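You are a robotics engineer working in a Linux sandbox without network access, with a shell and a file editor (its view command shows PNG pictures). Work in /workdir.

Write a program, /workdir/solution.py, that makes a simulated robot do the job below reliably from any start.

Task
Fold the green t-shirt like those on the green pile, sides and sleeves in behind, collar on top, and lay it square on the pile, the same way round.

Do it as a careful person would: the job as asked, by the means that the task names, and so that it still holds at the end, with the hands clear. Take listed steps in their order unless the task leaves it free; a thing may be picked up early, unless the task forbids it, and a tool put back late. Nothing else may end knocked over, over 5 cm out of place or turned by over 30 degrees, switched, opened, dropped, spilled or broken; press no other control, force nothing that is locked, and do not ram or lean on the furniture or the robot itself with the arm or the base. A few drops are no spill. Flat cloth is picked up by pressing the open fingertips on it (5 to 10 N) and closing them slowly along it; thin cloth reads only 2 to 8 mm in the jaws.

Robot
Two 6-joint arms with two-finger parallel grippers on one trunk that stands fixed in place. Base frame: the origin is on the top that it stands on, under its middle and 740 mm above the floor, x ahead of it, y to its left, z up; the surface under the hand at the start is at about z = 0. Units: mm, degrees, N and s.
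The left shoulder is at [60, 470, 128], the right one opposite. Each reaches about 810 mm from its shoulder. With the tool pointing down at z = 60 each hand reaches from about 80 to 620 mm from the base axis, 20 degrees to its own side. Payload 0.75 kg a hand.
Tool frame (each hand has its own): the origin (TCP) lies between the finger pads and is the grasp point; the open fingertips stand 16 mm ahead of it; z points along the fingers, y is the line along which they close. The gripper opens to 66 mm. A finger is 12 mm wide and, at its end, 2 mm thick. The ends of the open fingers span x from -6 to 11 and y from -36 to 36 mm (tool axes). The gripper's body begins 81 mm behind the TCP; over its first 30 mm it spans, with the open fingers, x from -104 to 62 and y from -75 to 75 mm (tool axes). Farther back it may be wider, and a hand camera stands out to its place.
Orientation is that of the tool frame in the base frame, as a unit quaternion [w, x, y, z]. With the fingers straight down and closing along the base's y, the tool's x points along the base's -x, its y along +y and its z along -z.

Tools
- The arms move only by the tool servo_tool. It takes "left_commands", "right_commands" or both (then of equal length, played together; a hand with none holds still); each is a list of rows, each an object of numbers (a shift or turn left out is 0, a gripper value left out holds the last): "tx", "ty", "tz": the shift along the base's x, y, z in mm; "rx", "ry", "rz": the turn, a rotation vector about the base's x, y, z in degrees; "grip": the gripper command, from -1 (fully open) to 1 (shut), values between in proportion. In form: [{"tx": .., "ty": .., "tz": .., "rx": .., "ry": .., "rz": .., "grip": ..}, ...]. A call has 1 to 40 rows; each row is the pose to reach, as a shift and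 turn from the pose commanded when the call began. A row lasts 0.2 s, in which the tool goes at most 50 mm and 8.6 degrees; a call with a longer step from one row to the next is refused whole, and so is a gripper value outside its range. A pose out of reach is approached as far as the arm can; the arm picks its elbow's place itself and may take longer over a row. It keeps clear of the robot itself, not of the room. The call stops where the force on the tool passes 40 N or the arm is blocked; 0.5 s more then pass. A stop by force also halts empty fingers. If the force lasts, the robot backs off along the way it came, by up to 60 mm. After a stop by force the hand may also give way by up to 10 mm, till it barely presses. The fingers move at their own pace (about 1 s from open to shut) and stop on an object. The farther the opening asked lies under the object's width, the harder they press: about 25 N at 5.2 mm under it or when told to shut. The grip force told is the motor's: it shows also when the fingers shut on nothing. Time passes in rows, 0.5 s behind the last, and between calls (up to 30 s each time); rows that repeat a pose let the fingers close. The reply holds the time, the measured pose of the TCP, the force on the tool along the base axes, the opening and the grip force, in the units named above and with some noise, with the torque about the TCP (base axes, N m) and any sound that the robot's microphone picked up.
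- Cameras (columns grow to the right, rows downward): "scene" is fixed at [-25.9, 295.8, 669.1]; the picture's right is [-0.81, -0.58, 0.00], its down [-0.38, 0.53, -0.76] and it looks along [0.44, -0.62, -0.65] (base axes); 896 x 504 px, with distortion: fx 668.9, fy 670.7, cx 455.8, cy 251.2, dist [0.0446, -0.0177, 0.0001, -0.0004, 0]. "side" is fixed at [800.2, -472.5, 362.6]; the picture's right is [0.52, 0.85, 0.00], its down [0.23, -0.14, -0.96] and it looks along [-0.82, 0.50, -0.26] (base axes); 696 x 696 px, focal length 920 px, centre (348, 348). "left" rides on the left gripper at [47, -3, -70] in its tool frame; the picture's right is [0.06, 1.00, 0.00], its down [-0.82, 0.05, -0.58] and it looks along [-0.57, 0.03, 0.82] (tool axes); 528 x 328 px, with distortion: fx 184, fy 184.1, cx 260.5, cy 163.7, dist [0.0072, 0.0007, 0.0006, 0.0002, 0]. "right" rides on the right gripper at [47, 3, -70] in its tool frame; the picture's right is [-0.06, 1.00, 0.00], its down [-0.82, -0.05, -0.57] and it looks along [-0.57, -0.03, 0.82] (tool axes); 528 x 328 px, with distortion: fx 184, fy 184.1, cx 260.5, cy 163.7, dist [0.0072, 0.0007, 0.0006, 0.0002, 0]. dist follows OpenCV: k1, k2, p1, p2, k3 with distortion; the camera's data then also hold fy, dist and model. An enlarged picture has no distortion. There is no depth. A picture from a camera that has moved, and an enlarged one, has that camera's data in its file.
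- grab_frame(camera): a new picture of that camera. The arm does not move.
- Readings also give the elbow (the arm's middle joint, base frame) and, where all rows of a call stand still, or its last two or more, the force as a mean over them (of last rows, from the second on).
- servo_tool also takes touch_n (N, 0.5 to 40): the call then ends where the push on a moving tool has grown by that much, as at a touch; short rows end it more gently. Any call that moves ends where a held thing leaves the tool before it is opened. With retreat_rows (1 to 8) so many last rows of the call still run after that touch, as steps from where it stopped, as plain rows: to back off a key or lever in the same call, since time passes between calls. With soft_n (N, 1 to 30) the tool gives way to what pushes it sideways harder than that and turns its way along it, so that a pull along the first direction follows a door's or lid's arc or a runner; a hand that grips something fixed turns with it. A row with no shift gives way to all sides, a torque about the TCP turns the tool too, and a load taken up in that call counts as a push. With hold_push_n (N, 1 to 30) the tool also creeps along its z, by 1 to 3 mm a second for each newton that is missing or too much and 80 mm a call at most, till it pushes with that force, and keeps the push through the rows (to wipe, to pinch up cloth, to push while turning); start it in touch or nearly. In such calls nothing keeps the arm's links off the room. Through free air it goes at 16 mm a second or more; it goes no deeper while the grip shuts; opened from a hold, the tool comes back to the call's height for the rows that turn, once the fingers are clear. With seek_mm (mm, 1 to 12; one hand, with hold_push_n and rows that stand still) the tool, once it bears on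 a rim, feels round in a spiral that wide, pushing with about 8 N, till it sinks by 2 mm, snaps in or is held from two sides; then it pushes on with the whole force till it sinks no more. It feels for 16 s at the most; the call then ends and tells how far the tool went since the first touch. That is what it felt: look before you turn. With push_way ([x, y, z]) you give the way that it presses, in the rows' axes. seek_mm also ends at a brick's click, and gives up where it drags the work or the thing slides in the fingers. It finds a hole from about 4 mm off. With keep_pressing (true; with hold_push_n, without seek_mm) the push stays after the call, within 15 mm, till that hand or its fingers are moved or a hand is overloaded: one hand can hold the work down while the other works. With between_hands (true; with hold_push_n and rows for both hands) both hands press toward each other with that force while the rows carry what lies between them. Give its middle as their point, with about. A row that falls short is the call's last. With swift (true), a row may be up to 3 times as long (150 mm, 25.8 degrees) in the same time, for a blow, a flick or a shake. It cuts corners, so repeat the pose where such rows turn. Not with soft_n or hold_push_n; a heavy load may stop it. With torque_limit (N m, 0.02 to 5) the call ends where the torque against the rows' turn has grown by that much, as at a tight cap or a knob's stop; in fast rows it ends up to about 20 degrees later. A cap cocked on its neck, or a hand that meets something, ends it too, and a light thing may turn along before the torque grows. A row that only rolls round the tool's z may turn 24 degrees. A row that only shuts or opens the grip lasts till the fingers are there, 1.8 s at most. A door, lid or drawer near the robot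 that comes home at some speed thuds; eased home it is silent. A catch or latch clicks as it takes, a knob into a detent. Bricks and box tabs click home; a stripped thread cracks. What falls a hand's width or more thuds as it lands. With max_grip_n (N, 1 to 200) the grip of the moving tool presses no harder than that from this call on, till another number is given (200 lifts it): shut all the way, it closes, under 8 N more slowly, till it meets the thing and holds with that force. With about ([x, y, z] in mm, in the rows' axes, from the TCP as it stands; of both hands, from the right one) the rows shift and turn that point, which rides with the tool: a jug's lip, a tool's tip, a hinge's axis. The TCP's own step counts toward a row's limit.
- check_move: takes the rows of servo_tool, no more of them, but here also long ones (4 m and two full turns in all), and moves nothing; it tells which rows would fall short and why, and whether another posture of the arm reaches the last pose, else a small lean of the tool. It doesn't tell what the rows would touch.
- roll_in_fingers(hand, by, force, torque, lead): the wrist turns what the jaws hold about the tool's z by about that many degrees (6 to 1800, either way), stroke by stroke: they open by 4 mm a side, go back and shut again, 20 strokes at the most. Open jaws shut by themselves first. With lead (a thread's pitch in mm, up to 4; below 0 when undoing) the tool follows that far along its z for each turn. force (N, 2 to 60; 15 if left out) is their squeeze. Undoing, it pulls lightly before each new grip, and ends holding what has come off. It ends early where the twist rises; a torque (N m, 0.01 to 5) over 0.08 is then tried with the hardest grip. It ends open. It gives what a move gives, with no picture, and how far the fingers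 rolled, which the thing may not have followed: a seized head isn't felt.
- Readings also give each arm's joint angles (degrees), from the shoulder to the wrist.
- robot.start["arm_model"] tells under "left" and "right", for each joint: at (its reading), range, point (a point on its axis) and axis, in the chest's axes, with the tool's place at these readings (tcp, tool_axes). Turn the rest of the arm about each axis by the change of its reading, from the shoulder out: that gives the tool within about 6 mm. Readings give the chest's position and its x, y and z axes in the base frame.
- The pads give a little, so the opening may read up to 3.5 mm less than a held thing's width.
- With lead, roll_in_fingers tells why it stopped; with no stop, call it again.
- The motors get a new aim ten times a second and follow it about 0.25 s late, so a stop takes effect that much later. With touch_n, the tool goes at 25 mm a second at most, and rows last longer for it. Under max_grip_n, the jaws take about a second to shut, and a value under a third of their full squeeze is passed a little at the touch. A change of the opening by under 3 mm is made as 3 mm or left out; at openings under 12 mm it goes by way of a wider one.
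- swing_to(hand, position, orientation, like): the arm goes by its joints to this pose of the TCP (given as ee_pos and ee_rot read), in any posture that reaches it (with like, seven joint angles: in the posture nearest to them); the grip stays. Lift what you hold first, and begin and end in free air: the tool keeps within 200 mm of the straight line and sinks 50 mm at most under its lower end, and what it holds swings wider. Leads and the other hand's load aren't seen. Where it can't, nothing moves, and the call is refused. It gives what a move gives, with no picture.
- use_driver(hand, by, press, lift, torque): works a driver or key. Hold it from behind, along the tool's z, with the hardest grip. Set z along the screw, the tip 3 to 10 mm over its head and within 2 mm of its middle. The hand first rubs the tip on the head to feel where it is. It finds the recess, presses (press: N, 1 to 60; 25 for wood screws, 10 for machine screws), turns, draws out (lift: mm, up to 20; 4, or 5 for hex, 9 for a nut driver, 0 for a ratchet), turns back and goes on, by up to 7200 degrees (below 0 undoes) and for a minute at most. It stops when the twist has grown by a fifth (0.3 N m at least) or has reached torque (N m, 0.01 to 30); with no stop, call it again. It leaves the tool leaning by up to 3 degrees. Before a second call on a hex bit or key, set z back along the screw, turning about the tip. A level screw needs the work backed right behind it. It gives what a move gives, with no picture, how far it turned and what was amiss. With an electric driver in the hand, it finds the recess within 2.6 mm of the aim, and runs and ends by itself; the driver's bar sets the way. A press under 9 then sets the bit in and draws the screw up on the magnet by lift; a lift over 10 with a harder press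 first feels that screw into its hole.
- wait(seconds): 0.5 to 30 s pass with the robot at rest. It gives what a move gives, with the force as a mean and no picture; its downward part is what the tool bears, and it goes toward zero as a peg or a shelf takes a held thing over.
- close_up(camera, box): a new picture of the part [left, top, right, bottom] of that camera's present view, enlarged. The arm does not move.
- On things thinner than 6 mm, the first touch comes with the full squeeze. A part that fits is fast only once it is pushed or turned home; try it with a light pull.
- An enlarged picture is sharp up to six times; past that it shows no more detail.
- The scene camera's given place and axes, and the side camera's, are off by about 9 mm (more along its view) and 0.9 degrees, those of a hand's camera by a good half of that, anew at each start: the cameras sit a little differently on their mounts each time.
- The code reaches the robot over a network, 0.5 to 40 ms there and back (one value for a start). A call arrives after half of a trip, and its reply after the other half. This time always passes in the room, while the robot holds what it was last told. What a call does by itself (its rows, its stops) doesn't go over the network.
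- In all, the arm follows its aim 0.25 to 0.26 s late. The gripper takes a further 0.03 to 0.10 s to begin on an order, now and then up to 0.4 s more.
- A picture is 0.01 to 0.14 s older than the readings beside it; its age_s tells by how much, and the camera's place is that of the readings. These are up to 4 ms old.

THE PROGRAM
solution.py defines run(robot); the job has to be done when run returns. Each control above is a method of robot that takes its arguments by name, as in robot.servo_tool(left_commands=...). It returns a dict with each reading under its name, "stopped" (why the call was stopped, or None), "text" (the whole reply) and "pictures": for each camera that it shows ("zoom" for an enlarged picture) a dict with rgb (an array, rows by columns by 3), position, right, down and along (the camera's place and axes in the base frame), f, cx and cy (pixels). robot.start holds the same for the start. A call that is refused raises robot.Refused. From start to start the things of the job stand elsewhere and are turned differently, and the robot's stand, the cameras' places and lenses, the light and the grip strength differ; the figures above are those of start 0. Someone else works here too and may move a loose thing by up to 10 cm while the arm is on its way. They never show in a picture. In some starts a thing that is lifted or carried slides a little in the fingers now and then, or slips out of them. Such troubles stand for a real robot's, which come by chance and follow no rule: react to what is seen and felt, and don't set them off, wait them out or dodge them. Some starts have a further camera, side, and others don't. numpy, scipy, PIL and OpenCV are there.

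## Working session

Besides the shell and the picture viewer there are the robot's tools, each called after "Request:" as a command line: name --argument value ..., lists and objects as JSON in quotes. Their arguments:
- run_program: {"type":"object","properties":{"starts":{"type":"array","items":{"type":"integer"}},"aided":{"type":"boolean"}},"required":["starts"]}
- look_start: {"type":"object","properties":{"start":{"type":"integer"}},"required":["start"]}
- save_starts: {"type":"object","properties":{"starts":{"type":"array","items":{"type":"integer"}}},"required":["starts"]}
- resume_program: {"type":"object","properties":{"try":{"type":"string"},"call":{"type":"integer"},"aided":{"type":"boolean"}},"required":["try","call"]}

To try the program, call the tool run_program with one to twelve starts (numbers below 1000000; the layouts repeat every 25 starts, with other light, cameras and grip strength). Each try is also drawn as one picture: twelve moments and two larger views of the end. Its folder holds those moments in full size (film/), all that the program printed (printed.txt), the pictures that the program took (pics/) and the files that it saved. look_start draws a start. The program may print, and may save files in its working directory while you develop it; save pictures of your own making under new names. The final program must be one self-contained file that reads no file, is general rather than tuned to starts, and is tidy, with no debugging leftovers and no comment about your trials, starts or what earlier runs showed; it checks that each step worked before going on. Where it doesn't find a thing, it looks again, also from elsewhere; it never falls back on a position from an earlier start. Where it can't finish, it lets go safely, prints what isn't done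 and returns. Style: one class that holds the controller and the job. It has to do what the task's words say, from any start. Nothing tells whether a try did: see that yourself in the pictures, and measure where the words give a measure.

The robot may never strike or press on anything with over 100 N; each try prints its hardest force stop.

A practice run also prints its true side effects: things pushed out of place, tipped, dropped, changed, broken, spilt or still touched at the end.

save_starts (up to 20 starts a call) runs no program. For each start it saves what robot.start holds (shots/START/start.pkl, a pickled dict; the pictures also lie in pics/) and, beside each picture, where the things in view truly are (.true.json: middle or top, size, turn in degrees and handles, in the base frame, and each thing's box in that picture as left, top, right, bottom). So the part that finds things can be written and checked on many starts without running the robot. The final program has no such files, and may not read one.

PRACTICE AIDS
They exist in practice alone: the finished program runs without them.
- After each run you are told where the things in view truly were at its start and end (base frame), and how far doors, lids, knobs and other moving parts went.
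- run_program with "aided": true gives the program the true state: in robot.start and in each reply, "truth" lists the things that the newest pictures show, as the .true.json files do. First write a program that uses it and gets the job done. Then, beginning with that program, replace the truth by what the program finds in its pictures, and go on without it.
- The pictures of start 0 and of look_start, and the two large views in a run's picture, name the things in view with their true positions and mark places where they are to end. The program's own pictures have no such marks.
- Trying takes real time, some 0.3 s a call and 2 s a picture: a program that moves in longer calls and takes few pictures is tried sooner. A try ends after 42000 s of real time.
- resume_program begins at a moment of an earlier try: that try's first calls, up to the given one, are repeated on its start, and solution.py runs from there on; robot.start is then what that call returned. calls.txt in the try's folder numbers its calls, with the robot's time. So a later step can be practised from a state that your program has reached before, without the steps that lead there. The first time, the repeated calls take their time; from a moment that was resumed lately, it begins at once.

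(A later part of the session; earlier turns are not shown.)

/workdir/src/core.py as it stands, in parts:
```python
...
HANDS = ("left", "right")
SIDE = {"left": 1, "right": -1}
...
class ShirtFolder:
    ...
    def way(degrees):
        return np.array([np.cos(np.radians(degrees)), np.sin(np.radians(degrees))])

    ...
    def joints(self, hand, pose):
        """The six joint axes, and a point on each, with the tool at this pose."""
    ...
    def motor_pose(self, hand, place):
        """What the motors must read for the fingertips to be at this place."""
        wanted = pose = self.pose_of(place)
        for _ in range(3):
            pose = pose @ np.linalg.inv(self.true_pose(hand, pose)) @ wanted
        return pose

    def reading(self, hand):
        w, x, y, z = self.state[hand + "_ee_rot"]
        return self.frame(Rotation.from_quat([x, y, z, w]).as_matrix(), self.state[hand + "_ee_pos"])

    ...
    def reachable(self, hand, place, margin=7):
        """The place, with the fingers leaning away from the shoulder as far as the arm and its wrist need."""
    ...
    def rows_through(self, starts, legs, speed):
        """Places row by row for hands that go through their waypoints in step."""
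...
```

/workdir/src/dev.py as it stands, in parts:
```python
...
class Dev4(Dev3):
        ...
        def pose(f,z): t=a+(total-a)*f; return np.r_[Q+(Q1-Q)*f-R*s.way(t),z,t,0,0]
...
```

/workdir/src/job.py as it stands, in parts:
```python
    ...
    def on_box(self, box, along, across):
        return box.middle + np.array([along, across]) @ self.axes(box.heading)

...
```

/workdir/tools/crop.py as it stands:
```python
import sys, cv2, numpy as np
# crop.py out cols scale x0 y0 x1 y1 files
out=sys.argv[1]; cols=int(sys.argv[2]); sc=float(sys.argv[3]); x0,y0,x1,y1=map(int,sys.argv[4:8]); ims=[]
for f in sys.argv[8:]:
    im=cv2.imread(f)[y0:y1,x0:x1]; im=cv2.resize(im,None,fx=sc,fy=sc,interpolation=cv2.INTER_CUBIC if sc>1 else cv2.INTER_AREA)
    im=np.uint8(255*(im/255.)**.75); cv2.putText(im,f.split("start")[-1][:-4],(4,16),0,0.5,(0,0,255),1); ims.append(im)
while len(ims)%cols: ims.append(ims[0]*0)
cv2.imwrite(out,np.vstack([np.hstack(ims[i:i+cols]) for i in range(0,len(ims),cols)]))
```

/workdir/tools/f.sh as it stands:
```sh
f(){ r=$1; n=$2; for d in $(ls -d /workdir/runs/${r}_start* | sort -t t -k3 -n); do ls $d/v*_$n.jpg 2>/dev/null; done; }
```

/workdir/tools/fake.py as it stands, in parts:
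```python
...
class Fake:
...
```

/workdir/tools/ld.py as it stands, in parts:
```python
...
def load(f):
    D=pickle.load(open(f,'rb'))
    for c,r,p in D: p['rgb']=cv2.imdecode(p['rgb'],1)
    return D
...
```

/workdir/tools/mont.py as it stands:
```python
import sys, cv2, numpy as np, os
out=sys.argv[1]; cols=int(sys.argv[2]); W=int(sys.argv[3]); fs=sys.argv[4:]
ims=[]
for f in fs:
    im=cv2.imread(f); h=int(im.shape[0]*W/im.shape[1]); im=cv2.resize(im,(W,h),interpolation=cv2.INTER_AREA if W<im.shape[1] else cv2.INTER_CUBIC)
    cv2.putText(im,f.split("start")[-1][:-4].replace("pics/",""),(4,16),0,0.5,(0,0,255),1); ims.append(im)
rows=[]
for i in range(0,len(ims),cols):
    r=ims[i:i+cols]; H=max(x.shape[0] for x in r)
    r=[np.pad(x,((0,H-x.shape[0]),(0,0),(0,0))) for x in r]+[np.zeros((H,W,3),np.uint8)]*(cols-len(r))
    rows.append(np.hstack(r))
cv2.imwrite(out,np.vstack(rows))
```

```bash
cd /workdir && cat tools/fake.py; grep -v "stops so far" runs/015_start10/log.txt | cut -c1-230 | tail -52; cat runs/015_start10/calls.txt | tail -30 | cut -c1-200
```

```text
# kinematic stand-in for the robot: finds plain programming errors before a real try
import pickle,sys,os,numpy as np
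from scipy.spatial.transform import Rotation as Ro
class Fake:
    class Refused(Exception): pass
    def __init__(s,n=0):
        s.start=pickle.load(open(f'/workdir/shots/{n}/start.pkl','rb')); s.st={k:v for k,v in s.start.items() if k!='pictures'}; s.st.update(stopped=None,text='')
    def servo_tool(s,left_commands=None,right_commands=None,swift=False,**o):
        for h,c in (('left',left_commands),('right',right_commands)):
            if not c: continue
            assert len(c)<=40; lp,lr=np.zeros(3),Ro.identity()
            for r in c:
                p=np.array([r[k] for k in('tx','ty','tz')]); R=Ro.from_rotvec([r[k] for k in('rx','ry','rz')],degrees=True)
                d,a=np.linalg.norm(p-lp),np.degrees((R*lr.inv()).magnitude()); f=3 if swift else 1
                if d>50*f or a>8.6*f: print('REFUSED',h,d,a,sys._getframe(3).f_code.co_name,sys._getframe(4).f_code.co_name)
                lp,lr=p,R
            w,x,y,z=s.st[h+'_ee_rot']; x,y,z,w=(R*Ro.from_quat([x,y,z,w])).as_quat()
            s.st[h+'_ee_rot']=[w,x,y,z]; s.st[h+'_ee_pos']=list(np.array(s.st[h+'_ee_pos'])+p)
            if 'grip' in r: s.st[h+'_width']=max(5.,33*(1-r['grip']))
        return dict(s.st)
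    def wait(s,seconds): return dict(s.st)
    def grab_frame(s,camera): return dict(pictures={camera:s.start['pictures'][camera]})
    def close_up(s,camera,box): return dict(pictures={'zoom':s.start['pictures'][camera]})
  TRUTH H [[291.0, -160.0, 34.0], [121.0, -144.0, 31.0], [152.0, -61.0, 23.0], [169.0, -80.0, 12.0]] [77.0, -93.0, 2.0] 53.0
t=123.6 n=6 r want [119.  -91.2  35.   -8.2   0.    0. ] err [-1.1 -1.7  6.6  0.   0.3  0.8] F [0.5, 0.6, 2.6] w 65.8 0.1 
t=124.5 n=2 r want [119.  -91.2  12.   -8.2   0.    0. ] err [-1.1  1.7 -1.1 -0.1  0.1 -0.1] F [-0.5, 1.0, 1.7] w 65.8 0.1 
t=125.6 n=3 r want [119.  -91.2  12.   -8.2   0.    0. ] err [-1.1  3.  -5.4 -0.1  0.1  0.2] F [-0.1, 0.9, 3.6] w 65.8 0.1 
t=133.3 n=36 r want [ 392.  -169.2    5.6  182.     0.     0. ] err [ 1.9 -2.8 -0.1 -0.9  0.  -0.9] F [-2.9, -4.3, 7.9] w 65.8 0.1 
t=134.4 n=3 r want [ 392.  -169.2  100.   182.     0.     0. ] err [ -5.7   1.5 -14.2   0.4  -1.8  -1.4] F [0.5, -1.0, -1.7] w 65.8 0.2 
t=139.8 n=24 r want [ 262. -175.  245.    0.  -10.    0.] err [ 4.2  4.   2.2  0.5 -3.3 -3.4] F [0.7, -0.7, -2.3] w 65.8 0.1 
BOX S [ 308.1 -162.5] -5.0 L 259.5 W 177.9 fill 0.923 top 34.49434456323186
  TRUTH S [[217.0, -102.0, 32.0], [388.0, -121.0, 27.0], [358.0, -205.0, 24.0], [344.0, -181.0, 12.0]] [432.0, -160.0, 2.0] 50.0
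t=142.6 n=6 r want [ 300. -420.  280.   20.    0.    0.] err [-2.2  0.  10.3  0.3 -0.5  1.7] F [1.8, 1.1, 2.8] w 65.8 0.0 
t=144.1 n=5 l want [346.4 275.7 263.5   9.5  -9.9  -1.7] err [ 2.1  4.7 -2.1 -0.5  0.2  0.9] F [-3.1, 2.6, -2.4] w 66.1 0.0 
BOX pile [393.1 284.1] 8.5 L 220.3 W 177.0 fill 0.746 top 34.49434456323186
  TRUTH pile [[217.0, -102.0, 32.0], [388.0, -121.0, 27.0], [358.0, -205.0, 24.0], [344.0, -181.0, 12.0]] [432.0, -160.0, 2.0] 50.0
  PILE pile [([384.0, 286.0, 31.0], 8.0, [189.0, 229.0, 21.0]), ([382.0, 289.0, 10.0], 6.0, [189.0, 229.0, 21.0])]
t=148.5 n=14 l want [405.9 409.9  70.  -81.5   2.2 -14.8] err [-1.  -4.5  2.5  0.1 -1.1 -0.6] F [0.5, -0.5, 1.2] w 66.1 0.0 
t=149.6 n=3 l want [405.9 409.9   9.  -81.5   2.2 -14.8] err [-1.5 -1.2  1.4 -0.7 -0.5  0.1] F [0.7, 0.0, 1.8] w 66.1 0.0 
t=152.1 n=10 l want [405.9 235.6   9.  -90.   -0.  -15. ] err [-3.   6.3 -4.8 -0.1 -0.7  0.1] F [-3.0, 2.6, 0.9] w 66.1 0.0 
t=153.4 n=4 l want [405.9 282.6 130.  -90.   -0.  -15. ] err [-0.8 -4.7 -6.7 -0.5 -0.9  0.3] F [-0.4, -0.6, -1.4] w 66.1 0.0 
t=156.5 n=12 l want [345.1 145.  263.5   0.  -10.    0. ] err [ 6.1  0.2  4.3 -0.3 -0.3  2.9] F [-6.4, 5.7, -3.9] w 66.1 0.1 
BOX pile [394.4 143.7] 5.0 L 219.3 W 174.1 fill 0.755 top 34.49434456323186
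  TRUTH pile [[217.0, -102.0, 32.0], [388.0, -121.0, 27.0], [358.0, -205.0, 24.0], [344.0, -181.0, 12.0]] [432.0, -160.0, 2.0] 50.0
  PILE pile [([387.0, 147.0, 31.0], 4.0, [189.0, 229.0, 21.0]), ([385.0, 152.0, 10.0], 1.0, [189.0, 229.0, 21.0])]
t=159.9 n=9 l want [397.6 -77.2  48.6  -5.   -2.4 -27.9] err [-0.5  5.3  0.8  0.8  0.6  0.2] F [1.3, -0.7, 1.8] w 61.9 0.1 
t=159.9 n=9 r want [ 382.1 -255.1   48.6   -5.     2.4   27.9] err [-0.7 -2.7  3.6 -0.4  0.8 -0.7] F [1.1, 0.6, 1.5] w 61.9 0.1 
t=161.0 n=3 l want [397.6 -77.2  18.6  -5.   -2.4 -27.9] err [-0.2  0.8 -4.3  0.5 -0.1  0.1] F [-2.9, 3.6, 1.3] w 61.9 0.0 
t=161.0 n=3 r want [ 382.1 -255.1   18.6   -5.     2.4   27.9] err [-0.2  0.7 -0.1  0.   0.5  0.1] F [-3.6, -3.5, 9.6] w 61.9 0.4 
t=169.4 n=15 l want [ 395.5 -101.9    5.6   -5.    -2.4  -27.9] err [ 4.4 -2.4 -6.3 -0.   0.3 -1.4] F [-1.2, 3.3, 7.4] w 5.2 7.7 
t=169.4 n=15 r want [ 384.2 -230.4    5.6   -5.     2.4   27.9] err [-1.1 -2.1 -0.4 -0.2  0.2  0.1] F [-3.9, -3.5, 8.6] w 5.9 4.9 
t=175.2 n=26 l want [507.2 227.7 271.  -85.    6.3 -71.7] err [-3.4 -6.9 -3.  -0.4 -2.1  0.1] F [-4.2, 0.3, -1.7] w 4.5 5.2 
t=175.2 n=26 r want [520.1  80.5 271.   95.    0.1  79.4] err [  5.1   1.1 -12.4  -1.8   0.3  -1.3] F [-8.2, -6.0, -1.1] w 3.1 30.1 
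  TRUTH hang [[350.0, 161.0, 43.0], [483.0, 208.0, 250.0], [442.0, 200.0, 154.0], [486.0, 99.0, 138.0]] [564.0, 173.0, 245.0] 296.0
t=178.4 n=16 l want [ 306.6  210.2   50.5 -163.     4.1  -46.9] err [36.7 -3.6 40.7 23.5 -0.9 -6. ] F [4.1, -1.4, -0.8] w 3.8 4.1 
t=178.4 n=16 r want [319.5  63.   50.5 173.   -4.1  46.9] err [ 30.1   0.7  15.7 -18.4  -1.6   3.6] F [5.1, 4.2, -2.5] w 3.1 29.8 
   TEXT left hand out of reach, approached as far as the arm can: row 13 (row 13: joint 6 at its end (1 is at the shoulder); short by 15.0 mm and 6.0 degrees)
  TRUTH laid [[350.0, 160.0, 43.0], [356.0, 200.0, 49.0], [403.0, 185.0, 46.0], [424.0, 93.0, 54.0]] [310.0, 160.0, 43.0] 109.0
t=180.6 n=7 l want [ 301.4  269.9  120.5 -163.     4.1  -46.9] err [30.6 -3.7 33.2 22.5 -2.  -6. ] F [-0.2, -1.0, -2.6] w 35.7 0.0 
t=180.6 n=7 r want [324.7   3.2 120.5 173.   -4.1  46.9] err [ 24.6   1.1  13.  -17.4  -2.2   3.2] F [-0.9, -0.3, -2.6] w 35.7 0.1 
t=185.1 n=20 r want [ 300. -420.  280.   20.    0.    0.] err [ 1.5  3.4 17.7  1.5 -0.6 -2.4] F [1.0, -1.0, -2.0] w 65.8 0.0 
t=185.1 n=20 l want [320. 300. 220. -90.   0.   0.] err [ 1.8  4.2  7.2 -1.1  0.4  1.4] F [-2.3, 2.3, -1.3] w 65.8 0.1 
t=188.2 n=13 l want [346.6 139.5 283.5   5.   -8.7  -2.4] err [ 3.7 -0.2 -2.9 -0.1 -0.1  1.6] F [-4.2, 5.7, -4.7] w 65.8 0.0 
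BOX on [405.6 146.7] -1.0 L 243.0 W 199.2 fill 0.762 top 34.49434456323186
  TRUTH on [[350.0, 160.0, 43.0], [356.0, 202.0, 48.0], [403.0, 185.0, 46.0], [425.0, 94.0, 54.0]] [308.0, 161.0, 43.0] 81.0
  PILE on [([387.0, 147.0, 31.0], 4.0, [189.0, 229.0, 21.0]), ([385.0, 152.0, 10.0], 1.0, [189.0, 229.0, 21.0])]
t=192.7 n=14 l want [400.9  21.2  70.  -85.    8.7  10.6] err [-3.2 -0.4 -1.5 -0.1 -1.4  0.1] F [-2.1, 3.2, -0.1] w 65.8 0.0 
t=193.8 n=3 l want [400.9  21.2   9.  -85.    6.9  13. ] err [-2.4  0.8  0.8 -0.6 -0.3  0.3] F [-5.8, 9.5, -1.1] w 65.8 0.0 
t=196.1 n=9 l want [399.2 193.4   9.  -81.5  -3.7  24.7] err [-4.9 -5.9  9.1 -0.4  0.6 -0.6] F [3.0, -3.3, 11.1] w 65.8 0.1 
t=197.6 n=4 l want [399.7 145.9 130.  -81.5  -3.7  24.7] err [  6.8   9.8 -13.1   0.5  -1.    1.1] F [-3.3, 4.7, -1.7] w 65.8 0.0 
t=200.7 n=13 l want [345.7 277.  283.5   8.5  -9.9  -1.5] err [ 0.3 -7.3  1.4 -0.7 -0.1  2.2] F [0.0, -0.4, -1.4] w 65.8 0.2 
BOX end [403.1 277.2] 6.5 L 241.1 W 205.2 fill 0.822 top 34.49434456323186
  TRUTH end [[343.0, 296.0, 43.0], [348.0, 339.0, 47.0], [394.0, 324.0, 46.0], [423.0, 235.0, 55.0]] [300.0, 293.0, 43.0] 79.0
  PILE end [([380.0, 285.0, 31.0], 7.0, [189.0, 229.0, 21.0]), ([381.0, 239.0, 10.0], 5.0, [189.0, 229.0, 21.0])]
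t=203.2 n=4 l want [300. 400. 280. -20.   0.   0.] err [ 0.8 -3.   6.2  0.9  0.  -1.4] F [3.4, -1.3, 2.6] w 65.8 0.1 
88 153.4 s servo_tool
89 156.5 s servo_tool
90 157.5 s wait
91 157.5 s grab_frame
92 159.9 s servo_tool
93 161.0 s servo_tool
94 169.4 s servo_tool
95 169.4 s close_up
96 169.4 s close_up
97 175.2 s servo_tool
98 175.2 s grab_frame
99 175.3 s grab_frame
100 178.4 s servo_tool
101 178.4 s grab_frame
102 178.5 s grab_frame
103 180.6 s servo_tool
104 185.1 s servo_tool
105 188.2 s servo_tool
106 189.3 s wait
107 189.3 s grab_frame
108 192.7 s servo_tool
109 193.8 s servo_tool
110 196.1 s servo_tool
111 197.6 s servo_tool
112 200.7 s servo_tool
113 201.7 s wait
114 201.7 s grab_frame
115 201.8 s grab_frame
116 201.8 s grab_frame
117 203.2 s servo_tool
```

```bash
cd /workdir && cat runs/01[2-5]_start*/log.txt | grep "TEXT" | sed 's/[0-9.]\+/N/g' | cut -c1-260 | sort | uniq -c | sort -rn | head -30; cat runs/01[2-5]_start*/log.txt | grep -o "stopped in.*\|stopped .*" | sed 's/[0-9.]\+/N/g' | sort | uniq -c | sort -rn | head; python - <<'E'
import pickle
s=pickle.load(open('/workdir/shots/0/start.pkl','rb'))
print(s['arm_model']['left']); print(s['arm_model']['right']); print(s.keys())
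E
```

```text
     62    TEXT stops so far: N, the hardest at N N
     11    TEXT stopped in row N (left hand): the force on the tool changed by as much as was asked; the commanded pose now lies on the row's line, as far along as the tool got
     11    TEXT left hand out of reach, approached as far as the arm can: row N (row N: joint N at its end (N is at the shoulder); short by N mm and N degrees)
      4    TEXT left hand out of reach, approached as far as the arm can: row N (row N: the arm is stretched; short by N mm and N degrees)
      4    TEXT left hand out of reach, approached as far as the arm can: row N (row N: joint N at its end (N is at the shoulder); short by N mm and N degrees) | stops so far: N, the hardest at N N
      3    TEXT right hand out of reach, approached as far as the arm can: row N (row N: joint N at its end (N is at the shoulder); short by N mm and N degrees)
      3    TEXT left hand out of reach, approached as far as the arm can: row N (row N: the arm would meet the robot's body; short by N mm and N degrees)
      3    TEXT left hand out of reach, approached as far as the arm can: row N (row N: the arm can't take that pose from this posture; short by N mm and N degrees)
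      2    TEXT right hand out of reach, approached as far as the arm can: row N (row N: the arm would meet the robot's body; short by N mm and N degrees)
      1    TEXT the left upper arm leant on something, up to N N
      1    TEXT stops so far: N, the hardest at N N | stopped in row N (left hand): the force on the tool passed its limit at N N (the readings are from after the stop); the commanded pose is now the measured one
      1    TEXT stopped in row N (left hand): the held thing left the tool; the commanded pose is now the measured one
      1    TEXT right hand out of reach, approached as far as the arm can: row N (row N: the arm can't take that pose from this posture; short by N mm and N degrees)
      1    TEXT right hand out of reach, approached as far as the arm can: row N (row N: joint N at its end (N is at the shoulder); short by N mm and N degrees) | stops so far: N, the hardest at N N
      1    TEXT left hand out of reach, approached as far as the arm can: row N (row N: joint N at its end (N is at the shoulder); short by N mm and N degrees) | stops so far: N, the hardest at N N | stopped in row N (right hand): the force on the tool passed its limi
     11 stopped in row N (left hand): the force on the tool changed by as much as was asked; the commanded pose now lies on the row's line, as far along as the tool got
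     11 stopped in row N (left hand): the force on the tool changed by as much as was asked; the 
      2 stopped in row N (right hand): the force on the tool passed its limit at N N (the reading
      2 stopped in row N (left hand): the held thing left the tool; the commanded pose is now the 
      1 stopped in row N (right hand): the force on the tool passed its limit at N N (the readings are from after the 
      1 stopped in row N (left hand): the held thing left the tool; the commanded pose is now the measured one
      1 stopped in row N (left hand): the force on the tool passed its limit at N N (the readings are from after the stop); the commanded pose is now the measured one
      1 stopped in row N (left hand): the force on the tool passed its limit at N N (the reading
{'at': [55.78, 37.08, 0.0, 39.26, 0.05, 105.02, 55.37], 'range': [[-175.0, 175.0], [-104.0, 70.0], [0.0, 0.0], [2.0, 178.0], [-175.0, 175.0], [-105.0, 126.0], [-175.0, 175.0]], 'point': [[60.0, 470.0, -48.0], [60.0, 470.0, 0.0], [60.0, 470.0, 0.0], [188.4, 281.2, 203.5], [297.7, 120.5, 250.7], [352.4, 40.1, 274.3], [350.9, 42.1, 169.6]], 'axis': [[0.0, 0.0, -1.0], [0.8269, 0.5624, 0.0], [0.0, 0.0, 0.0], [0.8269, 0.5624, 0.0], [-0.5465, 0.8035, -0.2362], [0.827, 0.5622, -0.0008], [0.014, -0.0192, 0.9997]], 'slides': [False, False, False, False, False, False, False], 'tcp': [349.7, 43.9, 74.6], 'tool_axes': [[-0.9999, 0.0064, 0.0133], [0.0066, 0.9998, 0.0191], [-0.0132, 0.0192, -0.9997]]}
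{'at': [22.51, -9.87, 0.0, 90.61, 0.02, 100.31, 22.22], 'range': [[-175.0, 175.0], [-104.0, 70.0], [0.0, 0.0], [2.0, 178.0], [-175.0, 175.0], [-105.0, 126.0], [-175.0, 175.0]], 'point': [[60.0, -470.0, -48.0], [60.0, -470.0, 0.0], [60.0, -470.0, 0.0], [66.7, -467.2, 305.8], [249.1, -391.7, 338.0], [340.2, -353.9, 354.1], [338.4, -354.6, 249.3]], 'axis': [[0.0, 0.0, 1.0], [-0.3828, 0.9238, 0.0], [0.0, 0.0, 0.0], [-0.3828, 0.9238, 0.0], [0.9118, 0.3778, 0.1609], [-0.3829, 0.9238, 0.0004], [-0.0172, -0.0067, -0.9998]], 'slides': [False, False, False, False, False, False, False], 'tcp': [336.9, -355.2, 154.4], 'tool_axes': [[-0.9999, -0.0043, 0.0164], [-0.0044, 1.0, -0.0066], [-0.0164, -0.0067, -0.9998]]}
dict_keys(['stopped', 'text', 'clock', 'left_ee_pos', 'left_ee_rot', 'left_force', 'left_moment', 'left_width', 'left_finger_force', 'left_joint angles', 'left_elbow', 'right_ee_pos', 'right_ee_rot', 'right_force', 'right_moment', 'right_width', 'right_finger_force', 'right_joint angles', 'right_elbow', 'chest position', 'chest axes', 'pictures', 'arm_model'])
```

```bash
cd /workdir && cat > tools/ik.py <<'E'
import numpy as np
def angles(s,hand,pose,prev=None):
    ax,pt=s.joints(hand,pose); sh,el,wr=pt[0],pt[2],pt[3]; g=-1 if hand=='left' else 1
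    ang=lambda a,b,n:np.degrees(np.arctan2(np.cross(a,b)@n,a@b))
    up=(el-sh)/np.linalg.norm(el-sh); fo=ax[3]; pitch=ax[1]; Z=np.array([0,0,1.])
    j1=g*np.degrees(np.arctan2(*(wr-sh)[1::-1])); j2=ang(Z,up,pitch); j3=ang(up,fo,pitch)
    best=None
    for sg in (1,-1):
        b=ax[4]*sg
        q=np.array([j1,j2,j3,g*ang(pitch,b,fo),ang(fo,ax[5],b),g*ang(b,pose[:3,1],ax[5])])
        if prev is None: return q
        q[[3,5]]=prev[[3,5]]+(q[[3,5]]-prev[[3,5]]+180)%360-180
        d=np.abs(q-prev).sum()
        if best is None or d<best[0]: best=d,q
    return best[1]
E
cat src/core.py src/job.py > /tmp/sol.py; cat > /tmp/t.py <<'E'
import sys; sys.path[:0]=['/workdir/tools','/tmp']
import numpy as np, json
from fake import Fake; from sol import *; from ik import angles
from types import SimpleNamespace as NS
np.set_printoptions(precision=0,suppress=True,linewidth=200)
s=ShirtFolder(Fake(0))
for h in HANDS: print(angles(s,h,s.reading(h)), s.state[h+'_joint angles'])
def path(pk,pile,flip,end_lean=38,spread=80,endroll=168,top=42):
    def both(box, along, height, roll, across=0.0):
        lean = (25 if roll < 90 else end_lean); lean += (72 - lean) * np.sin(np.radians(roll)) ** 2
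        return {hand: np.r_[s.on_box(box, along, across + side * spread), height, box.heading - side * roll+flip[hand], -side * lean * s.way(box.heading + 90)] for hand, side in SIDE.items()}
    station=pk.length/2-48; hang,far=pk.length-48,pile.length/2; end=48-pk.length/2
    return [both(pk,station,10,0),both(pk, station - 5, 45, 20), both(pk, station - 25, 110, 55),both(pk, station - 60, 190, 80), both(pk, station - 70, top + hang + 25, 90, 60),both(pile, far + 10, top + hang + 25, 90),
      both(pile, far + 5, top + hang - 15, 90), both(pile, far - 40, top + hang - 30, 100),both(pile, far - 100, top + hang - 85, 115), both(pile, end + 35, top + 55, 145), both(pile,end,top+16,endroll)]
pk=NS(middle=np.array([310,-175.]),heading=0,length=225)
for x,y,hd in [(387,145,5),(245,145,0),(430,145,10),(300,145,-15),(245,145,-15),(390,145,20)]:
  pile=NS(middle=np.array([x,y]),heading=hd,length=225)
  for h,fl in (('left',0),('left',180),('right',0),('right',-180)):
    P=path(pk,pile,{h:fl,('left' if h=='right' else 'right'):0}); W=[s.reachable(h,p[h]) for p in P]
    rows=s.rows_through({h:W[0]},{h:W[1:]},30)[h]; q=angles(s,h,s.motor_pose(h,W[0])); Q=[q]
    for r in rows: q=angles(s,h,s.motor_pose(h,r),q); Q.append(q)
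    Q=np.array(Q); print((x,y,hd),h,fl,'min',Q.min(0),'max',Q.max(0),'step',np.abs(np.diff(Q,axis=0)).max(0),'extra lean',round(max(np.linalg.norm(w[4:]-p[h][4:]) for w,p in zip(W,P))))
E
python /tmp/t.py
```

```text
[ 56.  48.  28.   0. 105.  55.] [55.8, 37.1, 0.0, 39.3, 0.0, 105.0, 55.4]
[ 23.   1.  79.  -0. 100.  22.] [22.5, -9.9, 0.0, 90.6, 0.0, 100.3, 22.2]
(387, 145, 5) left 0 min [   4.    9.   37.   16.   33. -182.] max [ 56.  64. 124.  91.  76.  51.] step [ 4.  4.  6. 10.  5. 15.] extra lean 0
(387, 145, 5) left 180 min [   4.    9.   37.   16.   33. -362.] max [  56.   64.  124.   91.   76. -129.] step [ 4.  4.  6. 10.  5. 15.] extra lean 0
(387, 145, 5) right 0 min [   3.   -4.   18.   35.   41. -144.] max [ 54.  67. 123.  83.  77.  -4.] step [ 4. 11. 21.  5.  4. 13.] extra lean 5
(387, 145, 5) right -180 min [ 3. -4. 18. 35. 41. 36.] max [ 54.  67. 123.  83.  77. 176.] step [ 4. 11. 21.  5.  4. 13.] extra lean 5
(245, 145, 0) left 0 min [   7.  -11.   37.   16.   33. -174.] max [ 56.  64. 144.  91.  76.  51.] step [ 6.  4.  6. 10.  5. 15.] extra lean 0
(245, 145, 0) left 180 min [   7.  -11.   37.   16.   33. -354.] max [  56.   64.  144.   91.   76. -129.] step [ 6.  4.  6. 10.  5. 15.] extra lean 0
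(245, 145, 0) right 0 min [   3.   -4.   73.   30.   20. -146.] max [ 73.  34. 123. 105.  77.  -4.] step [ 5.  5.  7. 12.  5. 11.] extra lean 0
(245, 145, 0) right -180 min [ 3. -4. 73. 30. 20. 34.] max [ 73.  34. 123. 105.  77. 176.] step [ 5.  5.  7. 12.  5. 11.] extra lean 0
(430, 145, 10) left 0 min [   3.   14.   37.   16.   33. -177.] max [ 56.  64. 118.  91.  73.  51.] step [ 4.  4.  6. 10.  5. 15.] extra lean 0
(430, 145, 10) left 180 min [   3.   14.   37.   16.   33. -357.] max [  56.   64.  118.   91.   73. -129.] step [ 4.  4.  6. 10.  5. 15.] extra lean 0
(430, 145, 10) right 0 min [   3.   -4.   18.   35.   43. -149.] max [ 49.  74. 123. 107.  77.  -4.] step [ 4. 11. 20.  7.  4. 11.] extra lean 35
(430, 145, 10) right -180 min [ 3. -4. 18. 35. 43. 31.] max [ 49.  74. 123. 107.  77. 176.] step [ 4. 11. 20.  7.  4. 11.] extra lean 35
(300, 145, -15) left 0 min [  10.    7.   37.   16.   33. -195.] max [ 56.  64. 127.  91.  89.  51.] step [ 5.  4.  6. 10.  6. 15.] extra lean 0
(300, 145, -15) left 180 min [  10.    7.   37.   16.   33. -375.] max [  56.   64.  127.   91.   89. -129.] step [ 5.  4.  6. 10.  6. 15.] extra lean 0
(300, 145, -15) right 0 min [   3.   -4.   82.    2.    7. -165.] max [ 74.  36. 123. 133.  77.  -4.] step [ 5.  4.  6. 33.  6. 27.] extra lean 0
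(300, 145, -15) right -180 min [ 3. -4. 82.  2.  7. 15.] max [ 74.  36. 123. 133.  77. 176.] step [ 5.  4.  6. 33.  6. 27.] extra lean 0
(245, 145, -15) left 0 min [  12.   -2.   37.   16.   33. -192.] max [ 56.  64. 136.  91.  86.  51.] step [ 5.  4.  6. 10.  6. 15.] extra lean 0
(245, 145, -15) left 180 min [  12.   -2.   37.   16.   33. -372.] max [  56.   64.  136.   91.   86. -129.] step [ 5.  4.  6. 10.  6. 15.] extra lean 0
(245, 145, -15) right 0 min [   3.   -4.   87.   35.  -20. -242.] max [ 81.  34. 123. 178.  77.  -4.] step [ 6.  4.  5. 72.  7. 77.] extra lean 0
(245, 145, -15) right -180 min [  3.  -4.  87.  35. -20. -62.] max [ 81.  34. 123. 178.  77. 176.] step [ 6.  4.  5. 72.  7. 77.] extra lean 0
(390, 145, 20) left 0 min [   2.    3.   37.   16.   24. -165.] max [ 56.  64. 129.  95.  63.  51.] step [ 4.  4.  6. 10.  5. 15.] extra lean 0
(390, 145, 20) left 180 min [   2.    3.   37.   16.   24. -345.] max [  56.   64.  129.   95.   63. -129.] step [ 4.  4.  6. 10.  5. 15.] extra lean 0
(390, 145, 20) right 0 min [   3.   -4.   18.   35.   43. -158.] max [ 49.  76. 123. 113.  77.  -4.] step [ 4. 12. 21.  6.  4. 11.] extra lean 46
(390, 145, 20) right -180 min [ 3. -4. 18. 35. 43. 22.] max [ 49.  76. 123. 113.  77. 176.] step [ 4. 12. 21.  6.  4. 11.] extra lean 46
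```

```bash
cd /workdir && for i in 0 1 2 3 4 5 6 7 8 9 10 11; do echo "== $i"; grep -v "TEXT\|TRUTH\|PILE" runs/014_start$i/log.txt | grep -A12 "^spare left" | tail -6 | cut -c1-150 | sed 's/want//; s/  */ /g' | awk '{print}' | sed 's/\[[^]]*\]//1'; done
```

```text
== 0
t=136.0 r=1110 n=12 r  err [-1.2 -0.5 0.8 0.2 -0. 0.4] F [-3.3, -2.8, 8.7] w 6.6 15.8 
t=141.9 r=1316 n=26 l  err [ 0.2 -5.6 -6.9 0.6 -1.4 -0.2] F [-5.8, 0.6, -1.4] w 4.9 25.1 
t=141.9 r=1316 n=26 r  err [ 1.6 2.5 -9.6 -0.4 -0.6 -0.9] F [-6.5, -4.9, -1.3] w 6.1 14.5 
t=145.7 r=1481 n=16 l  err [ 2.3 -1.7 1.5 1. -1.6 0.9] F [4.0, -3.2, 0.0] w 4.8 24.7 
t=145.7 r=1481 n=16 r  err [ 2.6 -1.1 -1.4 -0.5 -0.4 -0.7] F [-1.8, -4.8, 1.7] w 6.2 14.8 
t=152.5 r=1702 n=7 l  err [-1.5 -3.5 -3.5 -0.3 -2.2 1.5] F [-0.1, 0.9, -3.1] w 35.8 0.0 
== 1
t=135.4 r=1145 n=12 r  err [-0.3 -0.8 2.3 -0.4 0.2 0.2] F [-1.9, -2.7, 5.7] w 4.6 28.1 
t=141.4 r=1352 n=27 l  err [-0.7 -1.8 -4.3 0. -1.9 -0.2] F [-3.9, 0.0, -0.7] w 2.7 27.9 
t=141.4 r=1352 n=27 r  err [ 3.5 1.3 -12.7 -0.7 -0.5 -1.2] F [-6.2, -6.1, -0.8] w 4.3 27.6 
t=145.3 r=1510 n=16 l  err [ 3.1 1.6 6.8 0. -0.8 0.9] F [0.5, -0.4, 2.1] w 2.9 27.8 
t=145.3 r=1510 n=16 r  err [ 6.8 -3.3 -0.8 -0.9 -0.4 -0.6] F [-3.2, -6.8, 2.5] w 4.2 28.1 
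t=152.6 r=1742 n=7 l  err [-2.5 -0.5 -2.2 -0.8 -2.2 1.5] F [-0.5, -0.6, -1.8] w 36.1 0.2 
== 2
t=135.0 r=1098 n=12 r  err [ 0.4 -3.8 -1.6 -0. -0.3 0.2] F [-3.7, -3.7, 7.3] w 4.8 20.2 
t=140.5 r=1280 n=25 l  err [ 3.2 -1.4 -2. 0.4 -1.7 0.1] F [2.7, -0.6, 0.3] w 4.8 19.9 
t=140.5 r=1280 n=25 r  err [-0.6 -1.9 -7.9 0.1 -1.4 -1.2] F [-3.8, -4.1, -0.7] w 4.4 20.5 
t=144.3 r=1432 n=16 l  err [ 0. 3.7 2.8 0.3 -0.9 1.5] F [-0.3, 2.0, -1.1] w 4.6 19.9 
t=144.3 r=1432 n=16 r  err [ 2. -3.5 -1.4 -0.6 -0.7 -1.2] F [-1.7, -3.2, 0.6] w 4.4 20.3 
t=146.7 r=1507 n=7 l  err [-2.6 3. -2.4 -0.5 -1.7 2.3] F [-0.9, -1.0, -1.7] w 36.0 0.1 
== 3
t=135.4 r=1070 n=12 r  err [-0.8 -2.4 -1.7 0.1 0.3 0.3] F [-2.9, -4.4, 8.1] w 6.9 12.7 
t=141.4 r=1257 n=26 l  err [ 0.6 -2.5 -2.2 0.4 -1.9 0.2] F [-4.5, -0.9, -0.4] w 3.2 21.1 
t=141.4 r=1257 n=26 r  err [ 1.1 0.5 -10.2 -0.1 -0.6 -0.9] F [-7.8, -6.9, -1.3] w 6.2 11.1 
t=145.4 r=1456 n=16 l  err [ 3.5 2.1 4. 0.2 -0.7 1.1] F [-1.0, 1.6, -0.2] w 3.0 20.9 
t=145.4 r=1456 n=16 r  err [ 1.3 -3. -4.7 -0.1 -0.7 -1.8] F [-2.9, -6.2, -0.2] w 6.1 11.6 
t=152.3 r=1671 n=7 l  err [-0.6 0.5 -2.9 -0.1 -1.9 1.7] F [-0.1, -0.4, -2.9] w 36.3 0.1 
== 4
t=135.0 r=1097 n=12 r  err [ 1.7 -1.5 -0.7 -0.5 0.5 0.5] F [-0.9, -2.9, 7.8] w 5.0 22.2 
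t=140.8 r=1299 n=26 l  err [-1.5 -2.8 -3.7 0.2 -1.8 0.3] F [-4.4, -0.3, -0.4] w 6.9 13.6 
t=140.8 r=1299 n=26 r  err [ 1. -0.1 -11.2 -0.4 -0.9 -0.7] F [-6.6, -5.5, -1.4] w 4.8 22.9 
t=144.7 r=1468 n=16 l  err [ 2.1 -0.5 1. 1. -0.9 1.4] F [2.9, -2.1, 0.1] w 6.4 12.8 
t=144.7 r=1468 n=16 r  err [ 4.4 -4.6 -2.6 -0.9 -0.6 -1.2] F [-2.3, -4.3, 2.1] w 4.8 22.9 
t=152.0 r=1703 n=7 l  err [-4.3 -0.6 -4. -0.7 -2.1 1.9] F [-0.7, -1.4, -2.9] w 35.8 0.0 
== 5
t=134.9 r=1071 n=12 r  err [-2. -1.1 -2. -0.9 -0.1 0.5] F [-3.1, -3.8, 7.2] w 4.0 32.5 
t=140.9 r=1250 n=27 l  err [ 1. -2.3 -2.2 0.6 -1.9 -0.4] F [-5.0, 0.2, -1.0] w 3.1 32.7 
t=140.9 r=1250 n=27 r  err [ 2.8 -0.1 -10.9 -1.1 -0.6 -1.2] F [-9.0, -5.6, -1.2] w 3.3 33.3 
t=144.7 r=1395 n=16 l  err [ 5.5 1.3 4.2 0.5 -1.4 0.7] F [1.2, -0.4, 1.6] w 3.1 32.7 
t=144.7 r=1395 n=16 r  err [ 0.3 -3.8 -6.3 -0.8 -0.7 -1.7] F [-2.2, -5.9, 0.1] w 3.3 32.7 
t=151.4 r=1584 n=7 l  err [-0.6 2.5 -2.5 -0. -2.3 1.4] F [-0.6, -0.1, -3.4] w 36.3 0.0 
== 6
t=133.6 r=1076 n=12 r  err [ 0.8 -1.2 1. -0.5 0.4 0.7] F [-2.8, -3.8, 8.1] w 6.5 20.6 
t=139.7 r=1304 n=27 l  err [ 0.3 -2.8 -3.1 -0.2 -2.1 -0.6] F [-3.9, -0.5, -0.4] w 6.3 18.5 
t=139.7 r=1304 n=27 r  err [ 3.4 -0.2 -10.5 -0.8 -0.1 -1.1] F [-6.4, -6.7, -1.1] w 6.1 19.0 
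t=143.7 r=1486 n=16 l  err [ 2.8 -0.5 4.3 -0.2 -1.4 1. ] F [1.4, 0.4, 1.5] w 6.3 18.4 
t=143.7 r=1486 n=16 r  err [ 3.6 -2.4 -3.8 -0.9 -0.4 -1. ] F [-1.3, -3.4, 2.4] w 6.3 20.1 
t=150.5 r=1712 n=7 l  err [-4.2 0.9 -1.2 -0.7 -2.6 1.5] F [-1.3, -0.1, -2.6] w 35.7 0.0 
== 7
t=135.8 r=1018 n=12 r  err [-0.9 -2.2 -1.9 -0.4 0.2 0.6] F [-3.6, -3.3, 5.8] w 4.5 32.7 
t=141.4 r=1230 n=25 l  err [-1.4 -2.8 -3.2 0.1 -1.7 0. ] F [-5.2, 0.7, -1.4] w 4.5 33.3 
t=141.4 r=1230 n=25 r  err [ 0.2 -1.2 -10.8 0. -1.1 -1.2] F [-5.6, -5.3, -1.2] w 4.2 32.6 
t=145.2 r=1405 n=16 l  err [ 0.1 -0.8 2.4 0.5 -1.2 1.3] F [3.8, -2.3, 0.4] w 4.5 33.2 
t=145.2 r=1405 n=16 r  err [ 4. -4. -3.6 -0.6 -0.6 -1.2] F [-1.6, -6.3, 1.1] w 4.5 33.5 
t=147.7 r=1476 n=7 l  err [-4.6 -0.8 -1.8 -0.7 -1.8 1.5] F [0.4, -0.9, -4.1] w 36.0 0.0 
== 8
t=133.7 r=1093 n=12 r  err [-0.9 -4.3 -3.8 -0.8 0.3 0.5] F [-2.5, -3.8, 7.9] w 3.4 24.5 
t=140.0 r=1279 n=27 l  err [-0.2 -2.8 -0.8 -0.2 -1.9 -0.4] F [-3.8, -0.7, -1.2] w 3.1 25.7 
t=140.0 r=1279 n=27 r  err [ 0.4 -4.8 -2.9 -0.4 -0.1 -1.8] F [-6.4, -6.8, 2.8] w 3.1 24.9 
t=141.0 r=1312 n=21 l  err [177.7 60.7 152.7 81.6 7.8 -28.4] F [0.6, 0.8, 1.9] w 3.1 25.1 
t=141.0 r=1312 n=21 r  err [180.5 47.1 142.2 -83.3 27.9 73. ] F [4.1, 5.1, -0.4] w 3.1 25.2 
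t=143.9 r=1395 n=7 l  err [177.2 58. 142.4 82.3 7. -28.8] F [-0.1, -0.3, -2.6] w 35.8 0.0 
== 9
t=136.1 r=1029 n=12 r  err [ 0.5 -0.5 -4. -0.7 0.4 1. ] F [-3.2, -2.7, 8.4] w 6.1 21.3 
t=141.6 r=1202 n=24 l  err [ 1.4 -0.7 2. 0.5 -2.1 -0.1] F [-0.6, -0.4, -1.2] w 2.9 32.5 
t=141.6 r=1202 n=24 r  err [-0.4 -0.9 -8.9 -0.1 -1.1 -1.4] F [-3.8, -3.8, -0.7] w 5.8 20.2 
t=144.8 r=1325 n=16 l  err [33. 2. 43.5 24.1 -1.6 -7. ] F [2.7, -0.7, 0.0] w 2.6 32.6 
t=144.8 r=1325 n=16 r  err [ 27.3 -7.4 23. -20.6 -0.4 5.3] F [-1.5, -5.0, 1.3] w 5.8 19.8 
t=146.8 r=1395 n=7 l  err [ 28.1 -30.6 -16.6 23.8 -1.9 -6.7] F [2.0, -2.3, -0.6] w 36.2 0.2 
== 10
t=133.1 r=1132 n=12 r  err [ 1.3 1. 3.4 -0.5 0.5 0.7] F [-2.2, -1.2, 7.2] w 7.3 21.3 
t=138.9 r=1338 n=26 l  err [-2.9 -1.6 -3.1 -0.1 -1.7 0.1] F [-4.9, -0.6, -0.4] w 5.9 18.9 
t=138.9 r=1338 n=26 r  err [ 2.1 0.6 -13.8 -1.3 -0.1 -1.1] F [-7.4, -5.1, -1.0] w 5.9 17.3 
t=142.3 r=1489 n=16 l  err [28.3 5.5 31.6 22.4 -1. -6.4] F [3.6, -0.3, -1.4] w 5.9 18.6 
t=142.3 r=1489 n=16 r  err [ 27.5 1.6 11. -20.9 -2. 5. ] F [3.7, 5.8, -1.2] w 5.9 17.6 
t=149.0 r=1686 n=7 l  err [22.3 2.4 30. 21.3 -1.7 -6.4] F [0.1, -0.4, -2.6] w 35.7 0.1 
== 11
t=134.7 r=1099 n=12 r  err [ 2.2 -1.4 2.2 -1. 0.9 1. ] F [-0.5, -1.7, 9.3] w 7.4 23.2 
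t=140.2 r=1279 n=24 l  err [ 2.1 -0.6 1.9 0.4 -1.8 -0.6] F [-3.9, -0.5, -1.4] w 3.2 31.0 
t=140.2 r=1279 n=24 r  err [ -1.3 -0.8 -12.2 0.1 -1.1 -1.2] F [-4.9, -4.7, -1.6] w 6.4 20.1 
t=144.0 r=1440 n=16 l  err [22.3 3.6 26.4 14.5 -1.1 -3.2] F [3.4, -0.2, -1.5] w 3.0 30.9 
t=144.0 r=1440 n=16 r  err [13.1 -6. 2. -7.5 -0.5 0.6] F [0.1, -2.8, 1.0] w 6.4 20.2 
t=150.8 r=1656 n=7 l  err [16.4 1.5 22. 13.1 -2. -3.3] F [-0.3, -0.6, -1.7] w 36.2 0.2 
```

```bash
cd /workdir && . tools/f.sh; python tools/mont.py view/a.jpg 6 281 $(f 015 H_top) $(f 015 on_top); python tools/mont.py view/b.jpg 4 400 runs/014_start{0,4,7,10}/v09_open_zoom.jpg runs/014_start{0,4,7,10}/v10_open_zoom.jpg;  python tools/crop.py view/c.jpg 4 1 250 0 696 450 runs/014_start{0,4,7,10}/v11_hang_side.jpg runs/014_start{0,4,7,10}/v13_laid_side.jpg
```

```text
(no output)
```

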